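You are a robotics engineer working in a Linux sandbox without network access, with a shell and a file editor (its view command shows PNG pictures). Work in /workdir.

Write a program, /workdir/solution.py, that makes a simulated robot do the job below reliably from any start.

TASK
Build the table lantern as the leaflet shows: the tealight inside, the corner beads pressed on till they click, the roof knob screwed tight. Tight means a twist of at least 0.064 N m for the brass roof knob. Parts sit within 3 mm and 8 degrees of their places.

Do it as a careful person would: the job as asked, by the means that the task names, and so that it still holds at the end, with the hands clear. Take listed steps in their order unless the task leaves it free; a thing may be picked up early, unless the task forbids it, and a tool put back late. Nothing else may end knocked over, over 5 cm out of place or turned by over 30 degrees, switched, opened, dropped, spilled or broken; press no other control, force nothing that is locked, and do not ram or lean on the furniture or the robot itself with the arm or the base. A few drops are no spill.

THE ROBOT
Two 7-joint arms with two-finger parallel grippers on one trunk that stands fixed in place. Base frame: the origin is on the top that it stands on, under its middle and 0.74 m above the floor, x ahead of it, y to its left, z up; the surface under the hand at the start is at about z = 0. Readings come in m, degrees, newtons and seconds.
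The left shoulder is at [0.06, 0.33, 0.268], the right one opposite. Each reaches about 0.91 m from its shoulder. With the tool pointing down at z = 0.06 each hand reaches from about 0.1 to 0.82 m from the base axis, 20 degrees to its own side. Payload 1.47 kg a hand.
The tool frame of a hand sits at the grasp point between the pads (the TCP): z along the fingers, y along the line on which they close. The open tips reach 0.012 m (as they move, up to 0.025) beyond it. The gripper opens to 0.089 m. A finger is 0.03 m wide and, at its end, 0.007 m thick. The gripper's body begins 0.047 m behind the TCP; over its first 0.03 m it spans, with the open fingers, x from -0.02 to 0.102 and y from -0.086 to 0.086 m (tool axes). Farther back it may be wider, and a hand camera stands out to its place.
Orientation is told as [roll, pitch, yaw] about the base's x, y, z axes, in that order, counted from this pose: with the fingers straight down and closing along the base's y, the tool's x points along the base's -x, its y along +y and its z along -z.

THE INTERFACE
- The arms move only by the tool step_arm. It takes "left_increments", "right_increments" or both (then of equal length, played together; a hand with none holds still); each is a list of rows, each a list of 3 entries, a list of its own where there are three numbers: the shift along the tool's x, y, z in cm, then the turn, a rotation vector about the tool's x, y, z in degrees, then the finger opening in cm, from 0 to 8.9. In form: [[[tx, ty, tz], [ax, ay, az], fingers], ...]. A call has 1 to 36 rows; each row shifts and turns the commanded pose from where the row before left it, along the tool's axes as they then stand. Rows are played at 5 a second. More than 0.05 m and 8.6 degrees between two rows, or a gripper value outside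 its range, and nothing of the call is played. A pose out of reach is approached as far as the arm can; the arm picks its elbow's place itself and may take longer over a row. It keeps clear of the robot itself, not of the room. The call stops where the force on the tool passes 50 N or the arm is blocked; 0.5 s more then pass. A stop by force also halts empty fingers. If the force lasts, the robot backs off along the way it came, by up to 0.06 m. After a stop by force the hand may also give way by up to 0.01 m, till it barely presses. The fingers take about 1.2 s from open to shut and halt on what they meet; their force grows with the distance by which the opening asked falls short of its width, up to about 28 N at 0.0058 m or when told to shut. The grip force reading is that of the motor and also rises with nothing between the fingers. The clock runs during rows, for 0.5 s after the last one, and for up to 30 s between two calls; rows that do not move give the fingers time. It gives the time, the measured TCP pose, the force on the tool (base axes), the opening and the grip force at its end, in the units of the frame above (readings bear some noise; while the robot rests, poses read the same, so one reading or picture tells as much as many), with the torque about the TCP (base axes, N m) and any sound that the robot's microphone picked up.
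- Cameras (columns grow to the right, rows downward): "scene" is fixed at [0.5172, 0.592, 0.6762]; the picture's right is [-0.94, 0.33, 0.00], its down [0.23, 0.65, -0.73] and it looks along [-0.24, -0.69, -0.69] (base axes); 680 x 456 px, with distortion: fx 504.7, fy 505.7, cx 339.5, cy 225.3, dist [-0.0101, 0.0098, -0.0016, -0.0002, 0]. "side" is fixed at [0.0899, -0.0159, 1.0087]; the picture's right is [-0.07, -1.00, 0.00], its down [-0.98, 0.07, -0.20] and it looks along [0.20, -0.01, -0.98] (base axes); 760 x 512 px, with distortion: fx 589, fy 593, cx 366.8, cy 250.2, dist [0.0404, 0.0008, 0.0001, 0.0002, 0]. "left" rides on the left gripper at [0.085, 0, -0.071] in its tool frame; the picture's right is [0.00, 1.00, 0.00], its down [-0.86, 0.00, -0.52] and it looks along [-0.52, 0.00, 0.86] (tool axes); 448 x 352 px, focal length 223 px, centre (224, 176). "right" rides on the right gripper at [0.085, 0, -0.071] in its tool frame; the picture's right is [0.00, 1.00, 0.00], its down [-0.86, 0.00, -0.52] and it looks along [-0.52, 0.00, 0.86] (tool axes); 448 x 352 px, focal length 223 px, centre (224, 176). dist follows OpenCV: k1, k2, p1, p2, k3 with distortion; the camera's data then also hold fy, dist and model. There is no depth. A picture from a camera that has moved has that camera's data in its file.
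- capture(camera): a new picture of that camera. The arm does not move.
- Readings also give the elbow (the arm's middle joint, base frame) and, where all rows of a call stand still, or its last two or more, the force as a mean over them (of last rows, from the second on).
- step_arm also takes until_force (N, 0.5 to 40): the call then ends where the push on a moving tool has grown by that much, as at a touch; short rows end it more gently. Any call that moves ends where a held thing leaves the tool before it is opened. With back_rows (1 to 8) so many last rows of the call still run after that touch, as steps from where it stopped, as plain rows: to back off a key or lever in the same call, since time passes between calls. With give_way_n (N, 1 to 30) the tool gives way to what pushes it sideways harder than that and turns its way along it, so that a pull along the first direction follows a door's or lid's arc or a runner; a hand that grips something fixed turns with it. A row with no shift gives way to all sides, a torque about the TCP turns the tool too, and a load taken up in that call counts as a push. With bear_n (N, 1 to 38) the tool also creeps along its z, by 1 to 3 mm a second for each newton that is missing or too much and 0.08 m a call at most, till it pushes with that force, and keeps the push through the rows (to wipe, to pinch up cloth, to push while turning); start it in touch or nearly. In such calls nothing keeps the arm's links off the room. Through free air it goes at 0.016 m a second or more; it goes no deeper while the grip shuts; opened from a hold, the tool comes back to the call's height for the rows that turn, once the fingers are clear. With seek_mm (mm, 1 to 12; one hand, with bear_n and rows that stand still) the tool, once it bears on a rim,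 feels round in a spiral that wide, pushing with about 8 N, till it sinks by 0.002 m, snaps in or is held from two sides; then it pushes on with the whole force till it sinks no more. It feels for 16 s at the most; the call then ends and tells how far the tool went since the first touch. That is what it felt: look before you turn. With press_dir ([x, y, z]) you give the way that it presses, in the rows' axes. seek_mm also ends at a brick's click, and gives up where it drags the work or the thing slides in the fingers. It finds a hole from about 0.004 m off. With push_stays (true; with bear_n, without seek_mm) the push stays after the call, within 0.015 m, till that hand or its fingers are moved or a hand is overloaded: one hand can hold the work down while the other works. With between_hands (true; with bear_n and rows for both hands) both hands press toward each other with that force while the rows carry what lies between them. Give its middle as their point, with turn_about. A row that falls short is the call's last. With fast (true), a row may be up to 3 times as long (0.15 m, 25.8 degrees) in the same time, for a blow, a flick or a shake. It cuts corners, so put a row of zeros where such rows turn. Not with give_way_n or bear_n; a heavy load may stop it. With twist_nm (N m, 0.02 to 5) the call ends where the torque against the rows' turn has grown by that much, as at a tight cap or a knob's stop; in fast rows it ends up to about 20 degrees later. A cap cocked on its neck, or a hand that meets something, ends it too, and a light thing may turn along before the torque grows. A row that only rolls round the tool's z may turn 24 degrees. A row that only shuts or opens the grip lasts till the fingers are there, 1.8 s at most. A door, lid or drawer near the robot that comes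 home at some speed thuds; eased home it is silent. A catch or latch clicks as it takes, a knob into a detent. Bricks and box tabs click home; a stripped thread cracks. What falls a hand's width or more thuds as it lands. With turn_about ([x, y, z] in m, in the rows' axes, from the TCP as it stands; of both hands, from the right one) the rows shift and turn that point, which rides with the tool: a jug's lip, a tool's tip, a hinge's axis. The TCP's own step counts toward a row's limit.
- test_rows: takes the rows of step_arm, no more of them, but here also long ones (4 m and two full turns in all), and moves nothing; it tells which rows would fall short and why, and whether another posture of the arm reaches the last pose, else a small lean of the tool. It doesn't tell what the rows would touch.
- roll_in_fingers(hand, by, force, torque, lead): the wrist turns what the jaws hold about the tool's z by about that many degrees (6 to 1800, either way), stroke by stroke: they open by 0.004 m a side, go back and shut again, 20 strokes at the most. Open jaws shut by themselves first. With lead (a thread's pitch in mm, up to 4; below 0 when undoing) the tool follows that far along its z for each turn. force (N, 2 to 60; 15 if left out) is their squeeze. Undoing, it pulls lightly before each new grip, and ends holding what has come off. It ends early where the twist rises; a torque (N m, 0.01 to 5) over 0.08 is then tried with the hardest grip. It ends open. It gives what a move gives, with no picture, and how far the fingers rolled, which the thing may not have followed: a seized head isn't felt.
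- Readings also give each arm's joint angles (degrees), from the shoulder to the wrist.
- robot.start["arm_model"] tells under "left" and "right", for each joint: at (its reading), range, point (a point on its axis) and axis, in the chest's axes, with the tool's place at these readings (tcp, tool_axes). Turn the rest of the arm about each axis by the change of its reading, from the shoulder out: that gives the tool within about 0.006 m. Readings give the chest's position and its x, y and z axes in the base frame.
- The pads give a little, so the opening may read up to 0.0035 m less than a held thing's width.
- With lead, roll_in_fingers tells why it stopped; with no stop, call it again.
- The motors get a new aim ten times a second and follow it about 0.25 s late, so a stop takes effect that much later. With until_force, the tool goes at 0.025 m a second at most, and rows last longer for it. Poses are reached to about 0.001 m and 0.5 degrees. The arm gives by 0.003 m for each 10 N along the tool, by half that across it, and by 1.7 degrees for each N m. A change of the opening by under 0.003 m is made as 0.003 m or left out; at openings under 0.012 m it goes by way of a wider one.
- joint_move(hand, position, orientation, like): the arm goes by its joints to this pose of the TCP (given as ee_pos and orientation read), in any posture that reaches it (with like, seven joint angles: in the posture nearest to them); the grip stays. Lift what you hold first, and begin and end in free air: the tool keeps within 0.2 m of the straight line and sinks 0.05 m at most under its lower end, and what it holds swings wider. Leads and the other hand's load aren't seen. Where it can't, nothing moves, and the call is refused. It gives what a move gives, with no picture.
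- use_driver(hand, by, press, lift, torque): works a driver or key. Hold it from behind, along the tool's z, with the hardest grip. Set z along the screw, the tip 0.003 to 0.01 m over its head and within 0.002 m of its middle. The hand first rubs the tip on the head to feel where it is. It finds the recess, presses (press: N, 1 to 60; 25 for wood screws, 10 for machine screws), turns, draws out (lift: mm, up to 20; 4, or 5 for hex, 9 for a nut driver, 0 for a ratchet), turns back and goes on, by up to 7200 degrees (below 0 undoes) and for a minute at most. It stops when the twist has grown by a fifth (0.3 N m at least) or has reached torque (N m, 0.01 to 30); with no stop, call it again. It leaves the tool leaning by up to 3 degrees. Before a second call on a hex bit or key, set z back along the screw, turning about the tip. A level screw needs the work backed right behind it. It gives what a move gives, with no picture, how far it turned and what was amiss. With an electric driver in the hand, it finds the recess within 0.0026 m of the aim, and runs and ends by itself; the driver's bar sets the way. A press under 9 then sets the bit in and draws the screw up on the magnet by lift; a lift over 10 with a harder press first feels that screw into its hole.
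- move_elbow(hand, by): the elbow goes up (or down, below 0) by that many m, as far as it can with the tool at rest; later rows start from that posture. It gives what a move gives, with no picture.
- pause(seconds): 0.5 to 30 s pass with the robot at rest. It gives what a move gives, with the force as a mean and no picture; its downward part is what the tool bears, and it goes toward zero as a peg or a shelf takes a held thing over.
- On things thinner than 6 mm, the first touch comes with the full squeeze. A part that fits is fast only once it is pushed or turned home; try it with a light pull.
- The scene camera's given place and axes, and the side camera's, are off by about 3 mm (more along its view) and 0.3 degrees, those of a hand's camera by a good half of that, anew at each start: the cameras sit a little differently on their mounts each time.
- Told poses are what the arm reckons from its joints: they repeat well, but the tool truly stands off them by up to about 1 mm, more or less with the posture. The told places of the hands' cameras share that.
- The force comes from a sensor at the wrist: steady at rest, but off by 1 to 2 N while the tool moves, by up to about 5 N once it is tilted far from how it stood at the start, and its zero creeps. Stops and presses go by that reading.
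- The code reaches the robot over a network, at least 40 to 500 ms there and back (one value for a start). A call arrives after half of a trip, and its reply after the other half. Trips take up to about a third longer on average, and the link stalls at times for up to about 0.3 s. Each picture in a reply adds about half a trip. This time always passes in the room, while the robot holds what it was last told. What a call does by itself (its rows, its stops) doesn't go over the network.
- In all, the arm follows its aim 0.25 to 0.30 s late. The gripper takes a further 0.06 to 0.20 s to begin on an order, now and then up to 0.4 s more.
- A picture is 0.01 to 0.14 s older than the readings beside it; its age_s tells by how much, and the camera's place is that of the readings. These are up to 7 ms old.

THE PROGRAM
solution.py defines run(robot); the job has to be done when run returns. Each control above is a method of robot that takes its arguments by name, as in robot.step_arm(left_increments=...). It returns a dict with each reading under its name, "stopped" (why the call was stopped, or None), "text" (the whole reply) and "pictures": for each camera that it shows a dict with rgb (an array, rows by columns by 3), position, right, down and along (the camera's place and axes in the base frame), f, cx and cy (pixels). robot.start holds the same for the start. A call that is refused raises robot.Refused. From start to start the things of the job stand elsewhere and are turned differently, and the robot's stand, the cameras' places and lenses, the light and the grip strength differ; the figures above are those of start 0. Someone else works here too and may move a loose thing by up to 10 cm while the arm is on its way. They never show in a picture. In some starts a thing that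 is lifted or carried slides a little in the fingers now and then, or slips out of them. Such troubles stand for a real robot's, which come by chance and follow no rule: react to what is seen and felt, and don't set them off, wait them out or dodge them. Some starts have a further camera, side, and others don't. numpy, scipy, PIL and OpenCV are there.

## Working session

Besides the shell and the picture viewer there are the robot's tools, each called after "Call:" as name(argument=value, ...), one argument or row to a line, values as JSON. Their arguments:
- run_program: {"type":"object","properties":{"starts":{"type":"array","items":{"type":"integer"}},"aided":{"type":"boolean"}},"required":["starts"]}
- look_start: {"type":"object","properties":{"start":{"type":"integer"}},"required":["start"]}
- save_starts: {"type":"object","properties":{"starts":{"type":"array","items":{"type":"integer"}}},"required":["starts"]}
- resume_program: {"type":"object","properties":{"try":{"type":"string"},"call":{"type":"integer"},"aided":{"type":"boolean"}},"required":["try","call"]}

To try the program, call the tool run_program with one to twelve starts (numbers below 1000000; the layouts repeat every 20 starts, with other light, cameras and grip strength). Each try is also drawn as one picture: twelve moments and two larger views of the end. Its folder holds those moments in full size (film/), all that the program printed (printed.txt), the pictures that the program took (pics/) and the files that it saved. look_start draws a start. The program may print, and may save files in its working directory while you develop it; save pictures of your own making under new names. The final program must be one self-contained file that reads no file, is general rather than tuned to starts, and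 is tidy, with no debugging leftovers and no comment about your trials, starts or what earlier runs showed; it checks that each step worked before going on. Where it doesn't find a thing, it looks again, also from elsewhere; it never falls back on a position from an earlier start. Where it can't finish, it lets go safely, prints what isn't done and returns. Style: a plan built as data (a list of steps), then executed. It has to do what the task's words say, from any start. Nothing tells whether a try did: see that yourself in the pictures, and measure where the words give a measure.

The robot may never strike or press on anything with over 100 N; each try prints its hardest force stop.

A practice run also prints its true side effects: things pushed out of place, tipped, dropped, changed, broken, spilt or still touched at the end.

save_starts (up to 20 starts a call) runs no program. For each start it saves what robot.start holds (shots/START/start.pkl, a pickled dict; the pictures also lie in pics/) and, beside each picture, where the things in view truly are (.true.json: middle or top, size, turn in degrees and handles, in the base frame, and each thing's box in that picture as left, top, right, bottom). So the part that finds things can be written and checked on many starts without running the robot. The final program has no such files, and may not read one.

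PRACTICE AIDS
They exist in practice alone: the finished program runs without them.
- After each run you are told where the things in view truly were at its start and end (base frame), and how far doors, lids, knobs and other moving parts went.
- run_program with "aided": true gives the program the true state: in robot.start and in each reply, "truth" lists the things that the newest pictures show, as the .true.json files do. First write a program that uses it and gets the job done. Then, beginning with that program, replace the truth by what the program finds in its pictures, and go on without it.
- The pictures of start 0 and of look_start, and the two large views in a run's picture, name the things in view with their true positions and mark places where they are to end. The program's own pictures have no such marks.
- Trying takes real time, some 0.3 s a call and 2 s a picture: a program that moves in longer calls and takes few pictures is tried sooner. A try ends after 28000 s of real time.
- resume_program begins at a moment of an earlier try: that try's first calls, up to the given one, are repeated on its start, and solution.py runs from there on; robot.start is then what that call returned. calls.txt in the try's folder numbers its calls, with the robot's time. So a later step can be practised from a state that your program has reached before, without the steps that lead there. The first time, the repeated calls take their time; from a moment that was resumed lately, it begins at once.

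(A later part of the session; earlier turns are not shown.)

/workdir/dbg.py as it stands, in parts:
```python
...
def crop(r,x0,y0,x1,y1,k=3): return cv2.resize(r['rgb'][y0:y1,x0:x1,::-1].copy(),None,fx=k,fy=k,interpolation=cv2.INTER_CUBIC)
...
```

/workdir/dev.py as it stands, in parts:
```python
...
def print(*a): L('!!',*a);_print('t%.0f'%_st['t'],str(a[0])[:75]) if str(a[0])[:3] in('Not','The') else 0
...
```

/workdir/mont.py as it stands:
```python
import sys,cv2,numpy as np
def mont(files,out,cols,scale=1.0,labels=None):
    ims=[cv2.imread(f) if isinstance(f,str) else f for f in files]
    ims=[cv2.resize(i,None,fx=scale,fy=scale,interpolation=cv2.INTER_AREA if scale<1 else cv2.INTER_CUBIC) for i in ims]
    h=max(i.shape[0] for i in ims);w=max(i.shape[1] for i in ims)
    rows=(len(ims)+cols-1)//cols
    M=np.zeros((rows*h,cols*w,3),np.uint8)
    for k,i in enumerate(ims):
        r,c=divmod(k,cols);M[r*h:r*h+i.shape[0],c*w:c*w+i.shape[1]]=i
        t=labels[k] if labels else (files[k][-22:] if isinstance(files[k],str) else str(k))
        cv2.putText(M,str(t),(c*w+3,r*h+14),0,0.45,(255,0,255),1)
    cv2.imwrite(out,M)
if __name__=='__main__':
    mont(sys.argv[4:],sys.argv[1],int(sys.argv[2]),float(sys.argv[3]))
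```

View /workdir/v/end054.png

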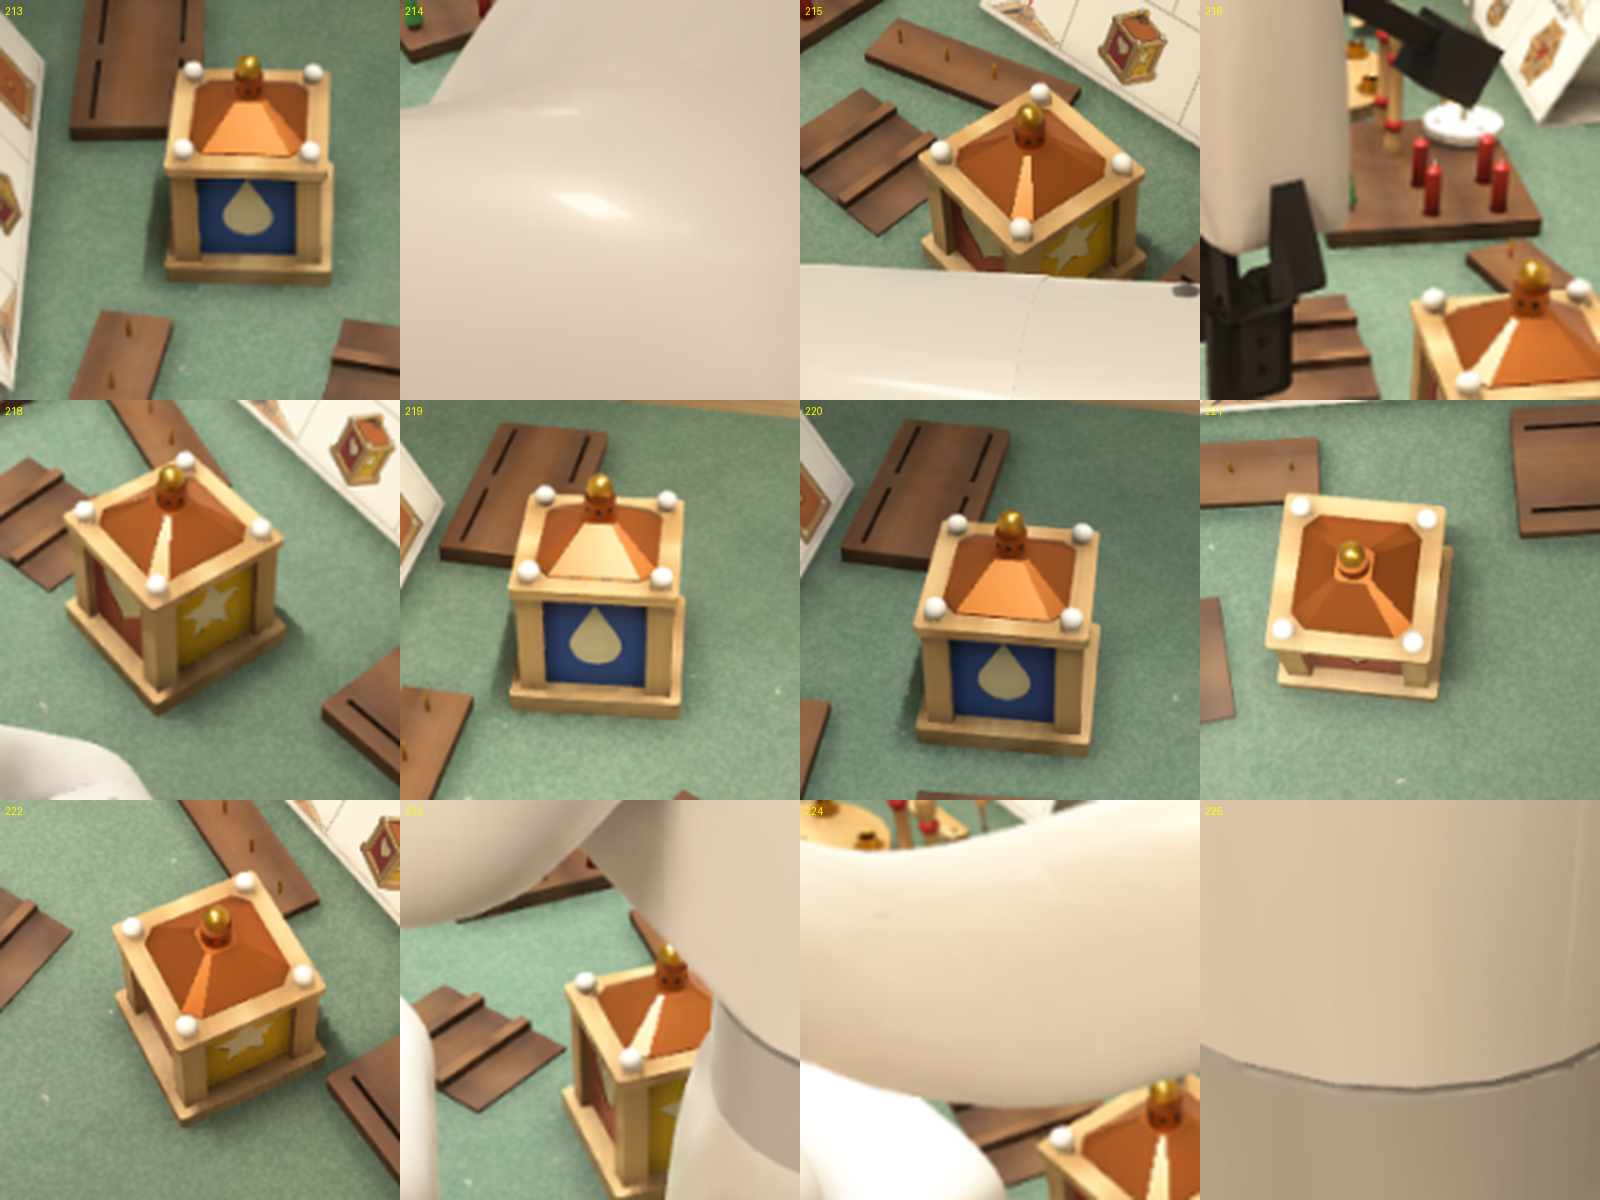

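```bash
cd /workdir && cat endcrop.py | head -30; ls -d */*059* 2>/dev/null | head -20; ls -d *059* 2>/dev/null
```

```text
import sys,glob,json,numpy as np,os
from PIL import Image, ImageDraw
run=sys.argv[1]
tiles=[]
for d in sorted(glob.glob(f'runs/{run}_start*')):
    f=sorted(glob.glob(d+'/film/11_*'))[0]
    im=Image.open(f).convert('RGB')
    js=sorted(glob.glob(d+'/pics/*scene.json'))
    hj=sorted(glob.glob(d+'/pics/*_right.json')+glob.glob(d+'/pics/*_left.json'),key=lambda s:int(os.path.basename(s).split('_')[0]))
    c=json.load(open(js[0]))
    P=np.array([.338,0,.10])-np.array(c['position'])
    z=P@c['along'];s=im.width/Image.open(js[0][:-4]+'png').width
    u=(c['cx']+c['f']*(P@c['right'])/z)*s;v=(c['cy']+c['f']*(P@c['down'])/z)*s
    r=c['f']*s*.15/z
    t=im.crop((int(u-r),int(v-r),int(u+r),int(v+r))).resize((400,400),Image.LANCZOS)
    ImageDraw.Draw(t).text((5,5),d[-3:],fill=(255,255,0))
    tiles.append(t)
W=Image.new('RGB',(1600,1200))
for i,t in enumerate(tiles):W.paste(t,(400*(i%4),400*(i//4)))
W.save('v/end054.png')
runs/059_start213
runs/059_start214
runs/059_start215
runs/059_start216
runs/059_start218
runs/059_start219
runs/059_start220
runs/059_start221
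runs/059_start222
runs/059_start223
runs/059_start224
runs/059_start225
src_059
```

```bash
cd /workdir && cat pp.py
```

```text
# pp.py RUN START idx-expr cols scale : montage of a run's pics/ (hand captures in order)
import sys,glob,cv2
from mont import mont
F=sorted((f for f in glob.glob(f'runs/{sys.argv[1]}_start{sys.argv[2]}/pics/*.png') if '/000_' not in f),key=lambda f:int(f.split('/')[-1].split('_')[0]))
I=eval('['+sys.argv[3]+']')
mont([cv2.imread(F[i]) for i in I],'v/a.png',int(sys.argv[4]),float(sys.argv[5]),[f"{i%len(F)} {F[i].split('/')[-1][:-4]}" for i in I])
```

```bash
cd /workdir && python3 - <<'E'
import glob,cv2
from mont import mont
ims=[];labs=[]
for s in (214,216,223,224,225):
    F=sorted((f for f in glob.glob(f'runs/059_start{s}/pics/*.png') if '/000_' not in f),key=lambda f:int(f.split('/')[-1].split('_')[0]))
    for i in (-2,-1):
        ims.append(cv2.resize(cv2.imread(F[i]),(448,352)));labs.append(f"{s} {F[i].split('/')[-1]}")
mont(ims,'v/last059.png',4,1.0,labs)
E
for s in 214 216 223 224 225; do echo == $s; tail -8 runs/059_start$s/printed.txt; done; ls runs/059_start214
```

```text
== 214
post 1 onto its rod: the post has left the fingers
post 3 onto its rod: the post is not where it was
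The lantern is built.
== 216
post 4 onto its rod: the post has left the fingers
The lantern is built.
== 223
The lantern is built.
== 224
red panel between its posts: the red panel is out of reach
The lantern is built.
== 225
The lantern is built.
calls.txt
film
film.png
pics
printed.txt
solution.py
```

View /workdir/v/last059.png

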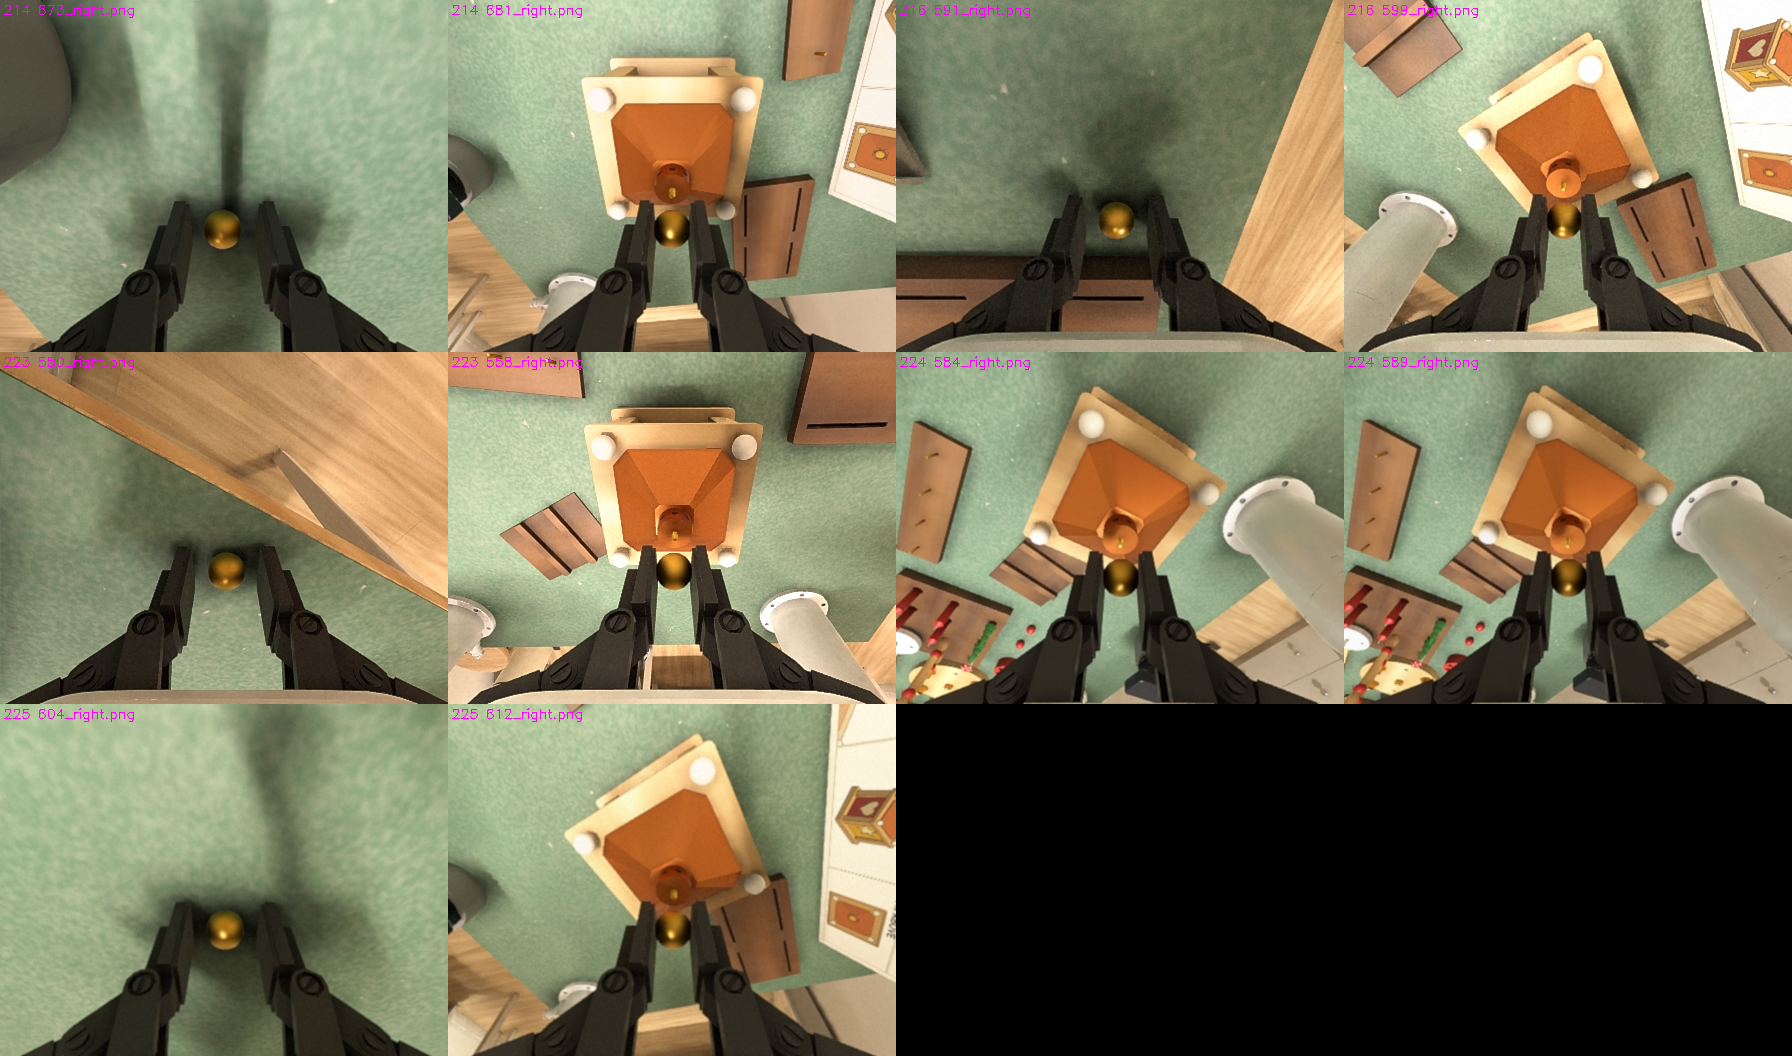

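```bash
cd /workdir && python3 - <<'E'
from PIL import Image
T=[]
for s in (214,225):
    im=Image.open(f'runs/059_start{s}/film.png').convert('RGB');print(im.size)
    T.append(im.crop((0,int(im.height*.55),im.width,im.height)))
W=Image.new('RGB',(max(t.width for t in T),sum(t.height for t in T)))
y=0
for t in T:W.paste(t,(0,y));y+=t.height
W.save('v/ends059b.png')
E
```

```text
(1280, 1000)
(1280, 1000)
```

View /workdir/v/ends059b.png

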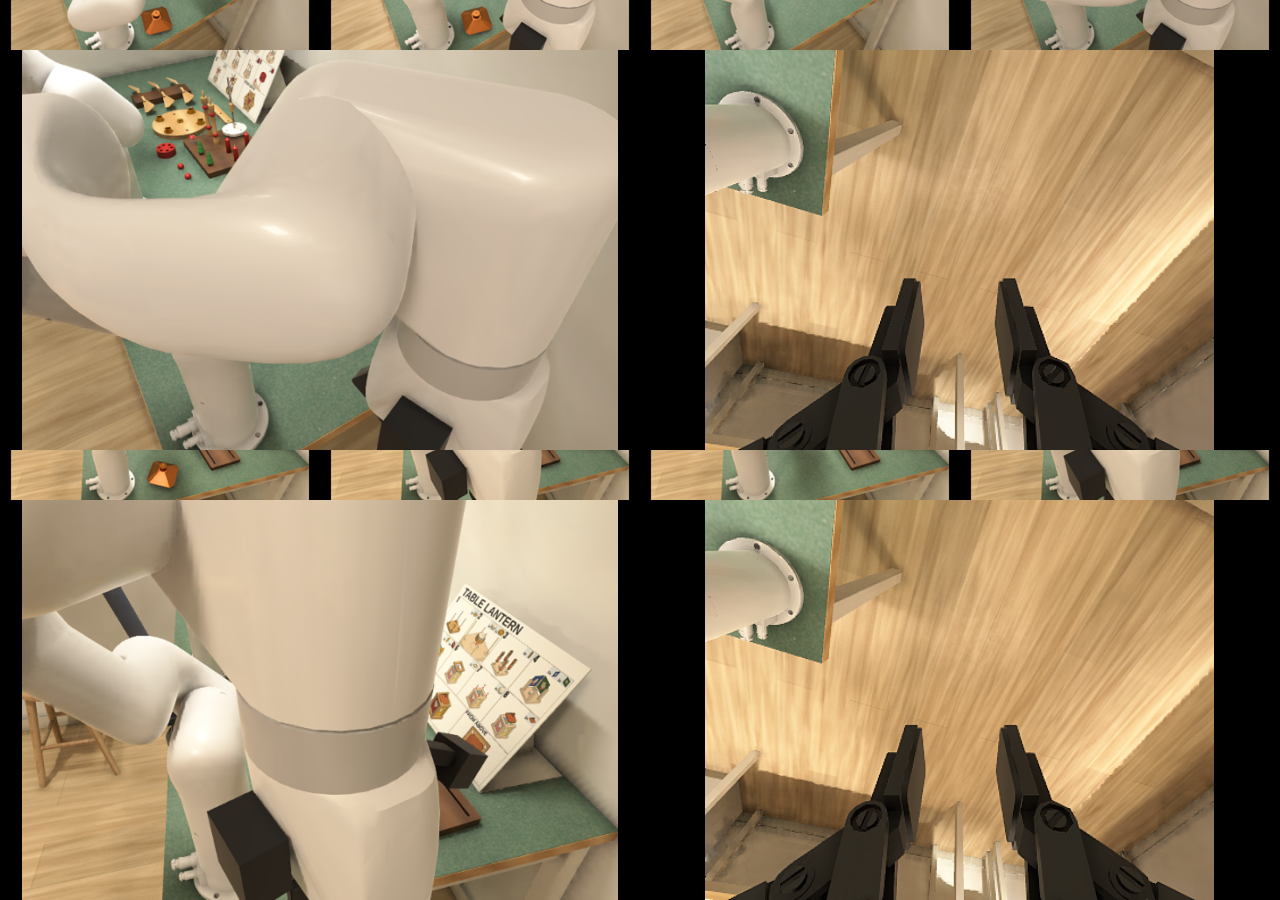

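```bash
cd /workdir && for s in 214 225; do echo == $s; tail -14 runs/059_start$s/calls.txt | cut -c1-260; done; grep -n -A42 "^def screw" solution.py | head -80; for d in runs/059_start*; do cmp -s $d/solution.py solution.py || echo differs $d; done; python3 -m py_compile solution.py && echo ok
```

```text
== 214
624 1281.7 s step_arm
625 1285.3 s step_arm
626 1326.3 s roll_in_fingers
627 1375.5 s roll_in_fingers
628 1433.1 s roll_in_fingers
629 1435.2 s step_arm
630 1437.0 s step_arm
631 1439.0 s step_arm
632 1441.1 s step_arm
633 1442.2 s step_arm
634 1443.5 s step_arm
635 1448.4 s step_arm
636 1449.6 s step_arm
637 1450.7 s step_arm
== 225
559 1008.1 s step_arm
560 1049.0 s roll_in_fingers
561 1098.8 s roll_in_fingers
562 1155.9 s roll_in_fingers
563 1157.9 s step_arm
564 1159.5 s step_arm
565 1161.3 s step_arm
566 1163.1 s step_arm
567 1164.9 s step_arm
568 1166.7 s step_arm
569 1167.7 s step_arm
570 1168.7 s step_arm
571 1173.5 s step_arm
572 1174.5 s step_arm
ok
```

```bash
cd /workdir && n=$(grep -n "roll_in_fingers" solution.py | head -1 | cut -d: -f1); sed -n "$((n-22)),$((n+42))p" solution.py; grep -n "TIGHT" solution.py
```

```text
    def seated(self, step):
        return next((part for part in self.bench.built if part.pose is step.seat), None)

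    def fit_part(self, step):
        if not self.seated(step):
            self.bring(step)
            self.bench.built.append(Part(step.kind, step.seat))
            self.let_go()
            if not step.kind.radius:
                self.check_seat()

    def press_on(self, step):
        self.fit_part(step)
        if "snap" not in self.hand.heard:
            self.measure_lantern([self.hand.look()])
            self.press(self.seated(step))

    def screw_on(self, step):
        """Sets the knob on its stud and turns it until it is tight."""
        self.bring(step)
        hand, self.hand.held = self.hand, None
        for _ in range(6):
            if hand.do("roll_in_fingers", by=720, force=20, torque=.08, lead=.7) and self.tighten() > 1.3 * TIGHT:
                self.bench.built.append(Part(KNOB, step.seat))
                hand.move(hand.aim.shifted(45 * UP))
                return
        raise Trouble("the knob does not get tight")

    def stand_back(self, step):
        self.park()

    # ------------------------------------------------ when a step goes wrong

    def recover(self, step, trouble):
        """Gets the hand clear and finds what has been dropped or moved."""
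        hand, bench = self.hand, self.bench
        lost = trouble.part if isinstance(trouble, Missing) else None
        if self.held and hand.width < self.held.grip.width - 2:
            lost, hand.held = Part(self.held.kind, hand.pose @ self.held.pose), None
        if not self.held:
            hand.move(grip=min(hand.width + 14, OPEN))
        elif not lost or lost.kind is not BASE:
            self.held.troubles += 1
        self.rise()
        if lost and lost.kind is BASE:
            self.search_lantern()
        elif lost and not self.held:
            over_seat = lost not in bench.loose and norm((lost.pose.p - bench.lantern.at(step.seat.p))[:2]) < 30
            bench.loose = [part for part in bench.loose if part is not lost]
            self.retrieve(step.kind, lost.pose.p, [step.seat] * over_seat)
        elif isinstance(trouble, Crowded):
            self.make_room(step, trouble.parts)

    def leave_off(self, step):
        """Puts back what the hand holds and draws the hand away."""
        if self.held and self.hand.width > self.held.grip.width - 2:
            self.put_aside(step)
        self.hand.held = None
        self.hand.move(grip=min(self.hand.width + 14, OPEN))
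        self.rise()
        self.park()


# ---------------------------------------------------------------- the plan

1276:TIGHT = .064
1821:            if most > 1.45 * TIGHT:
1873:            if hand.do("roll_in_fingers", by=720, force=20, torque=.08, lead=.7) and self.tighten() > 1.3 * TIGHT:
```

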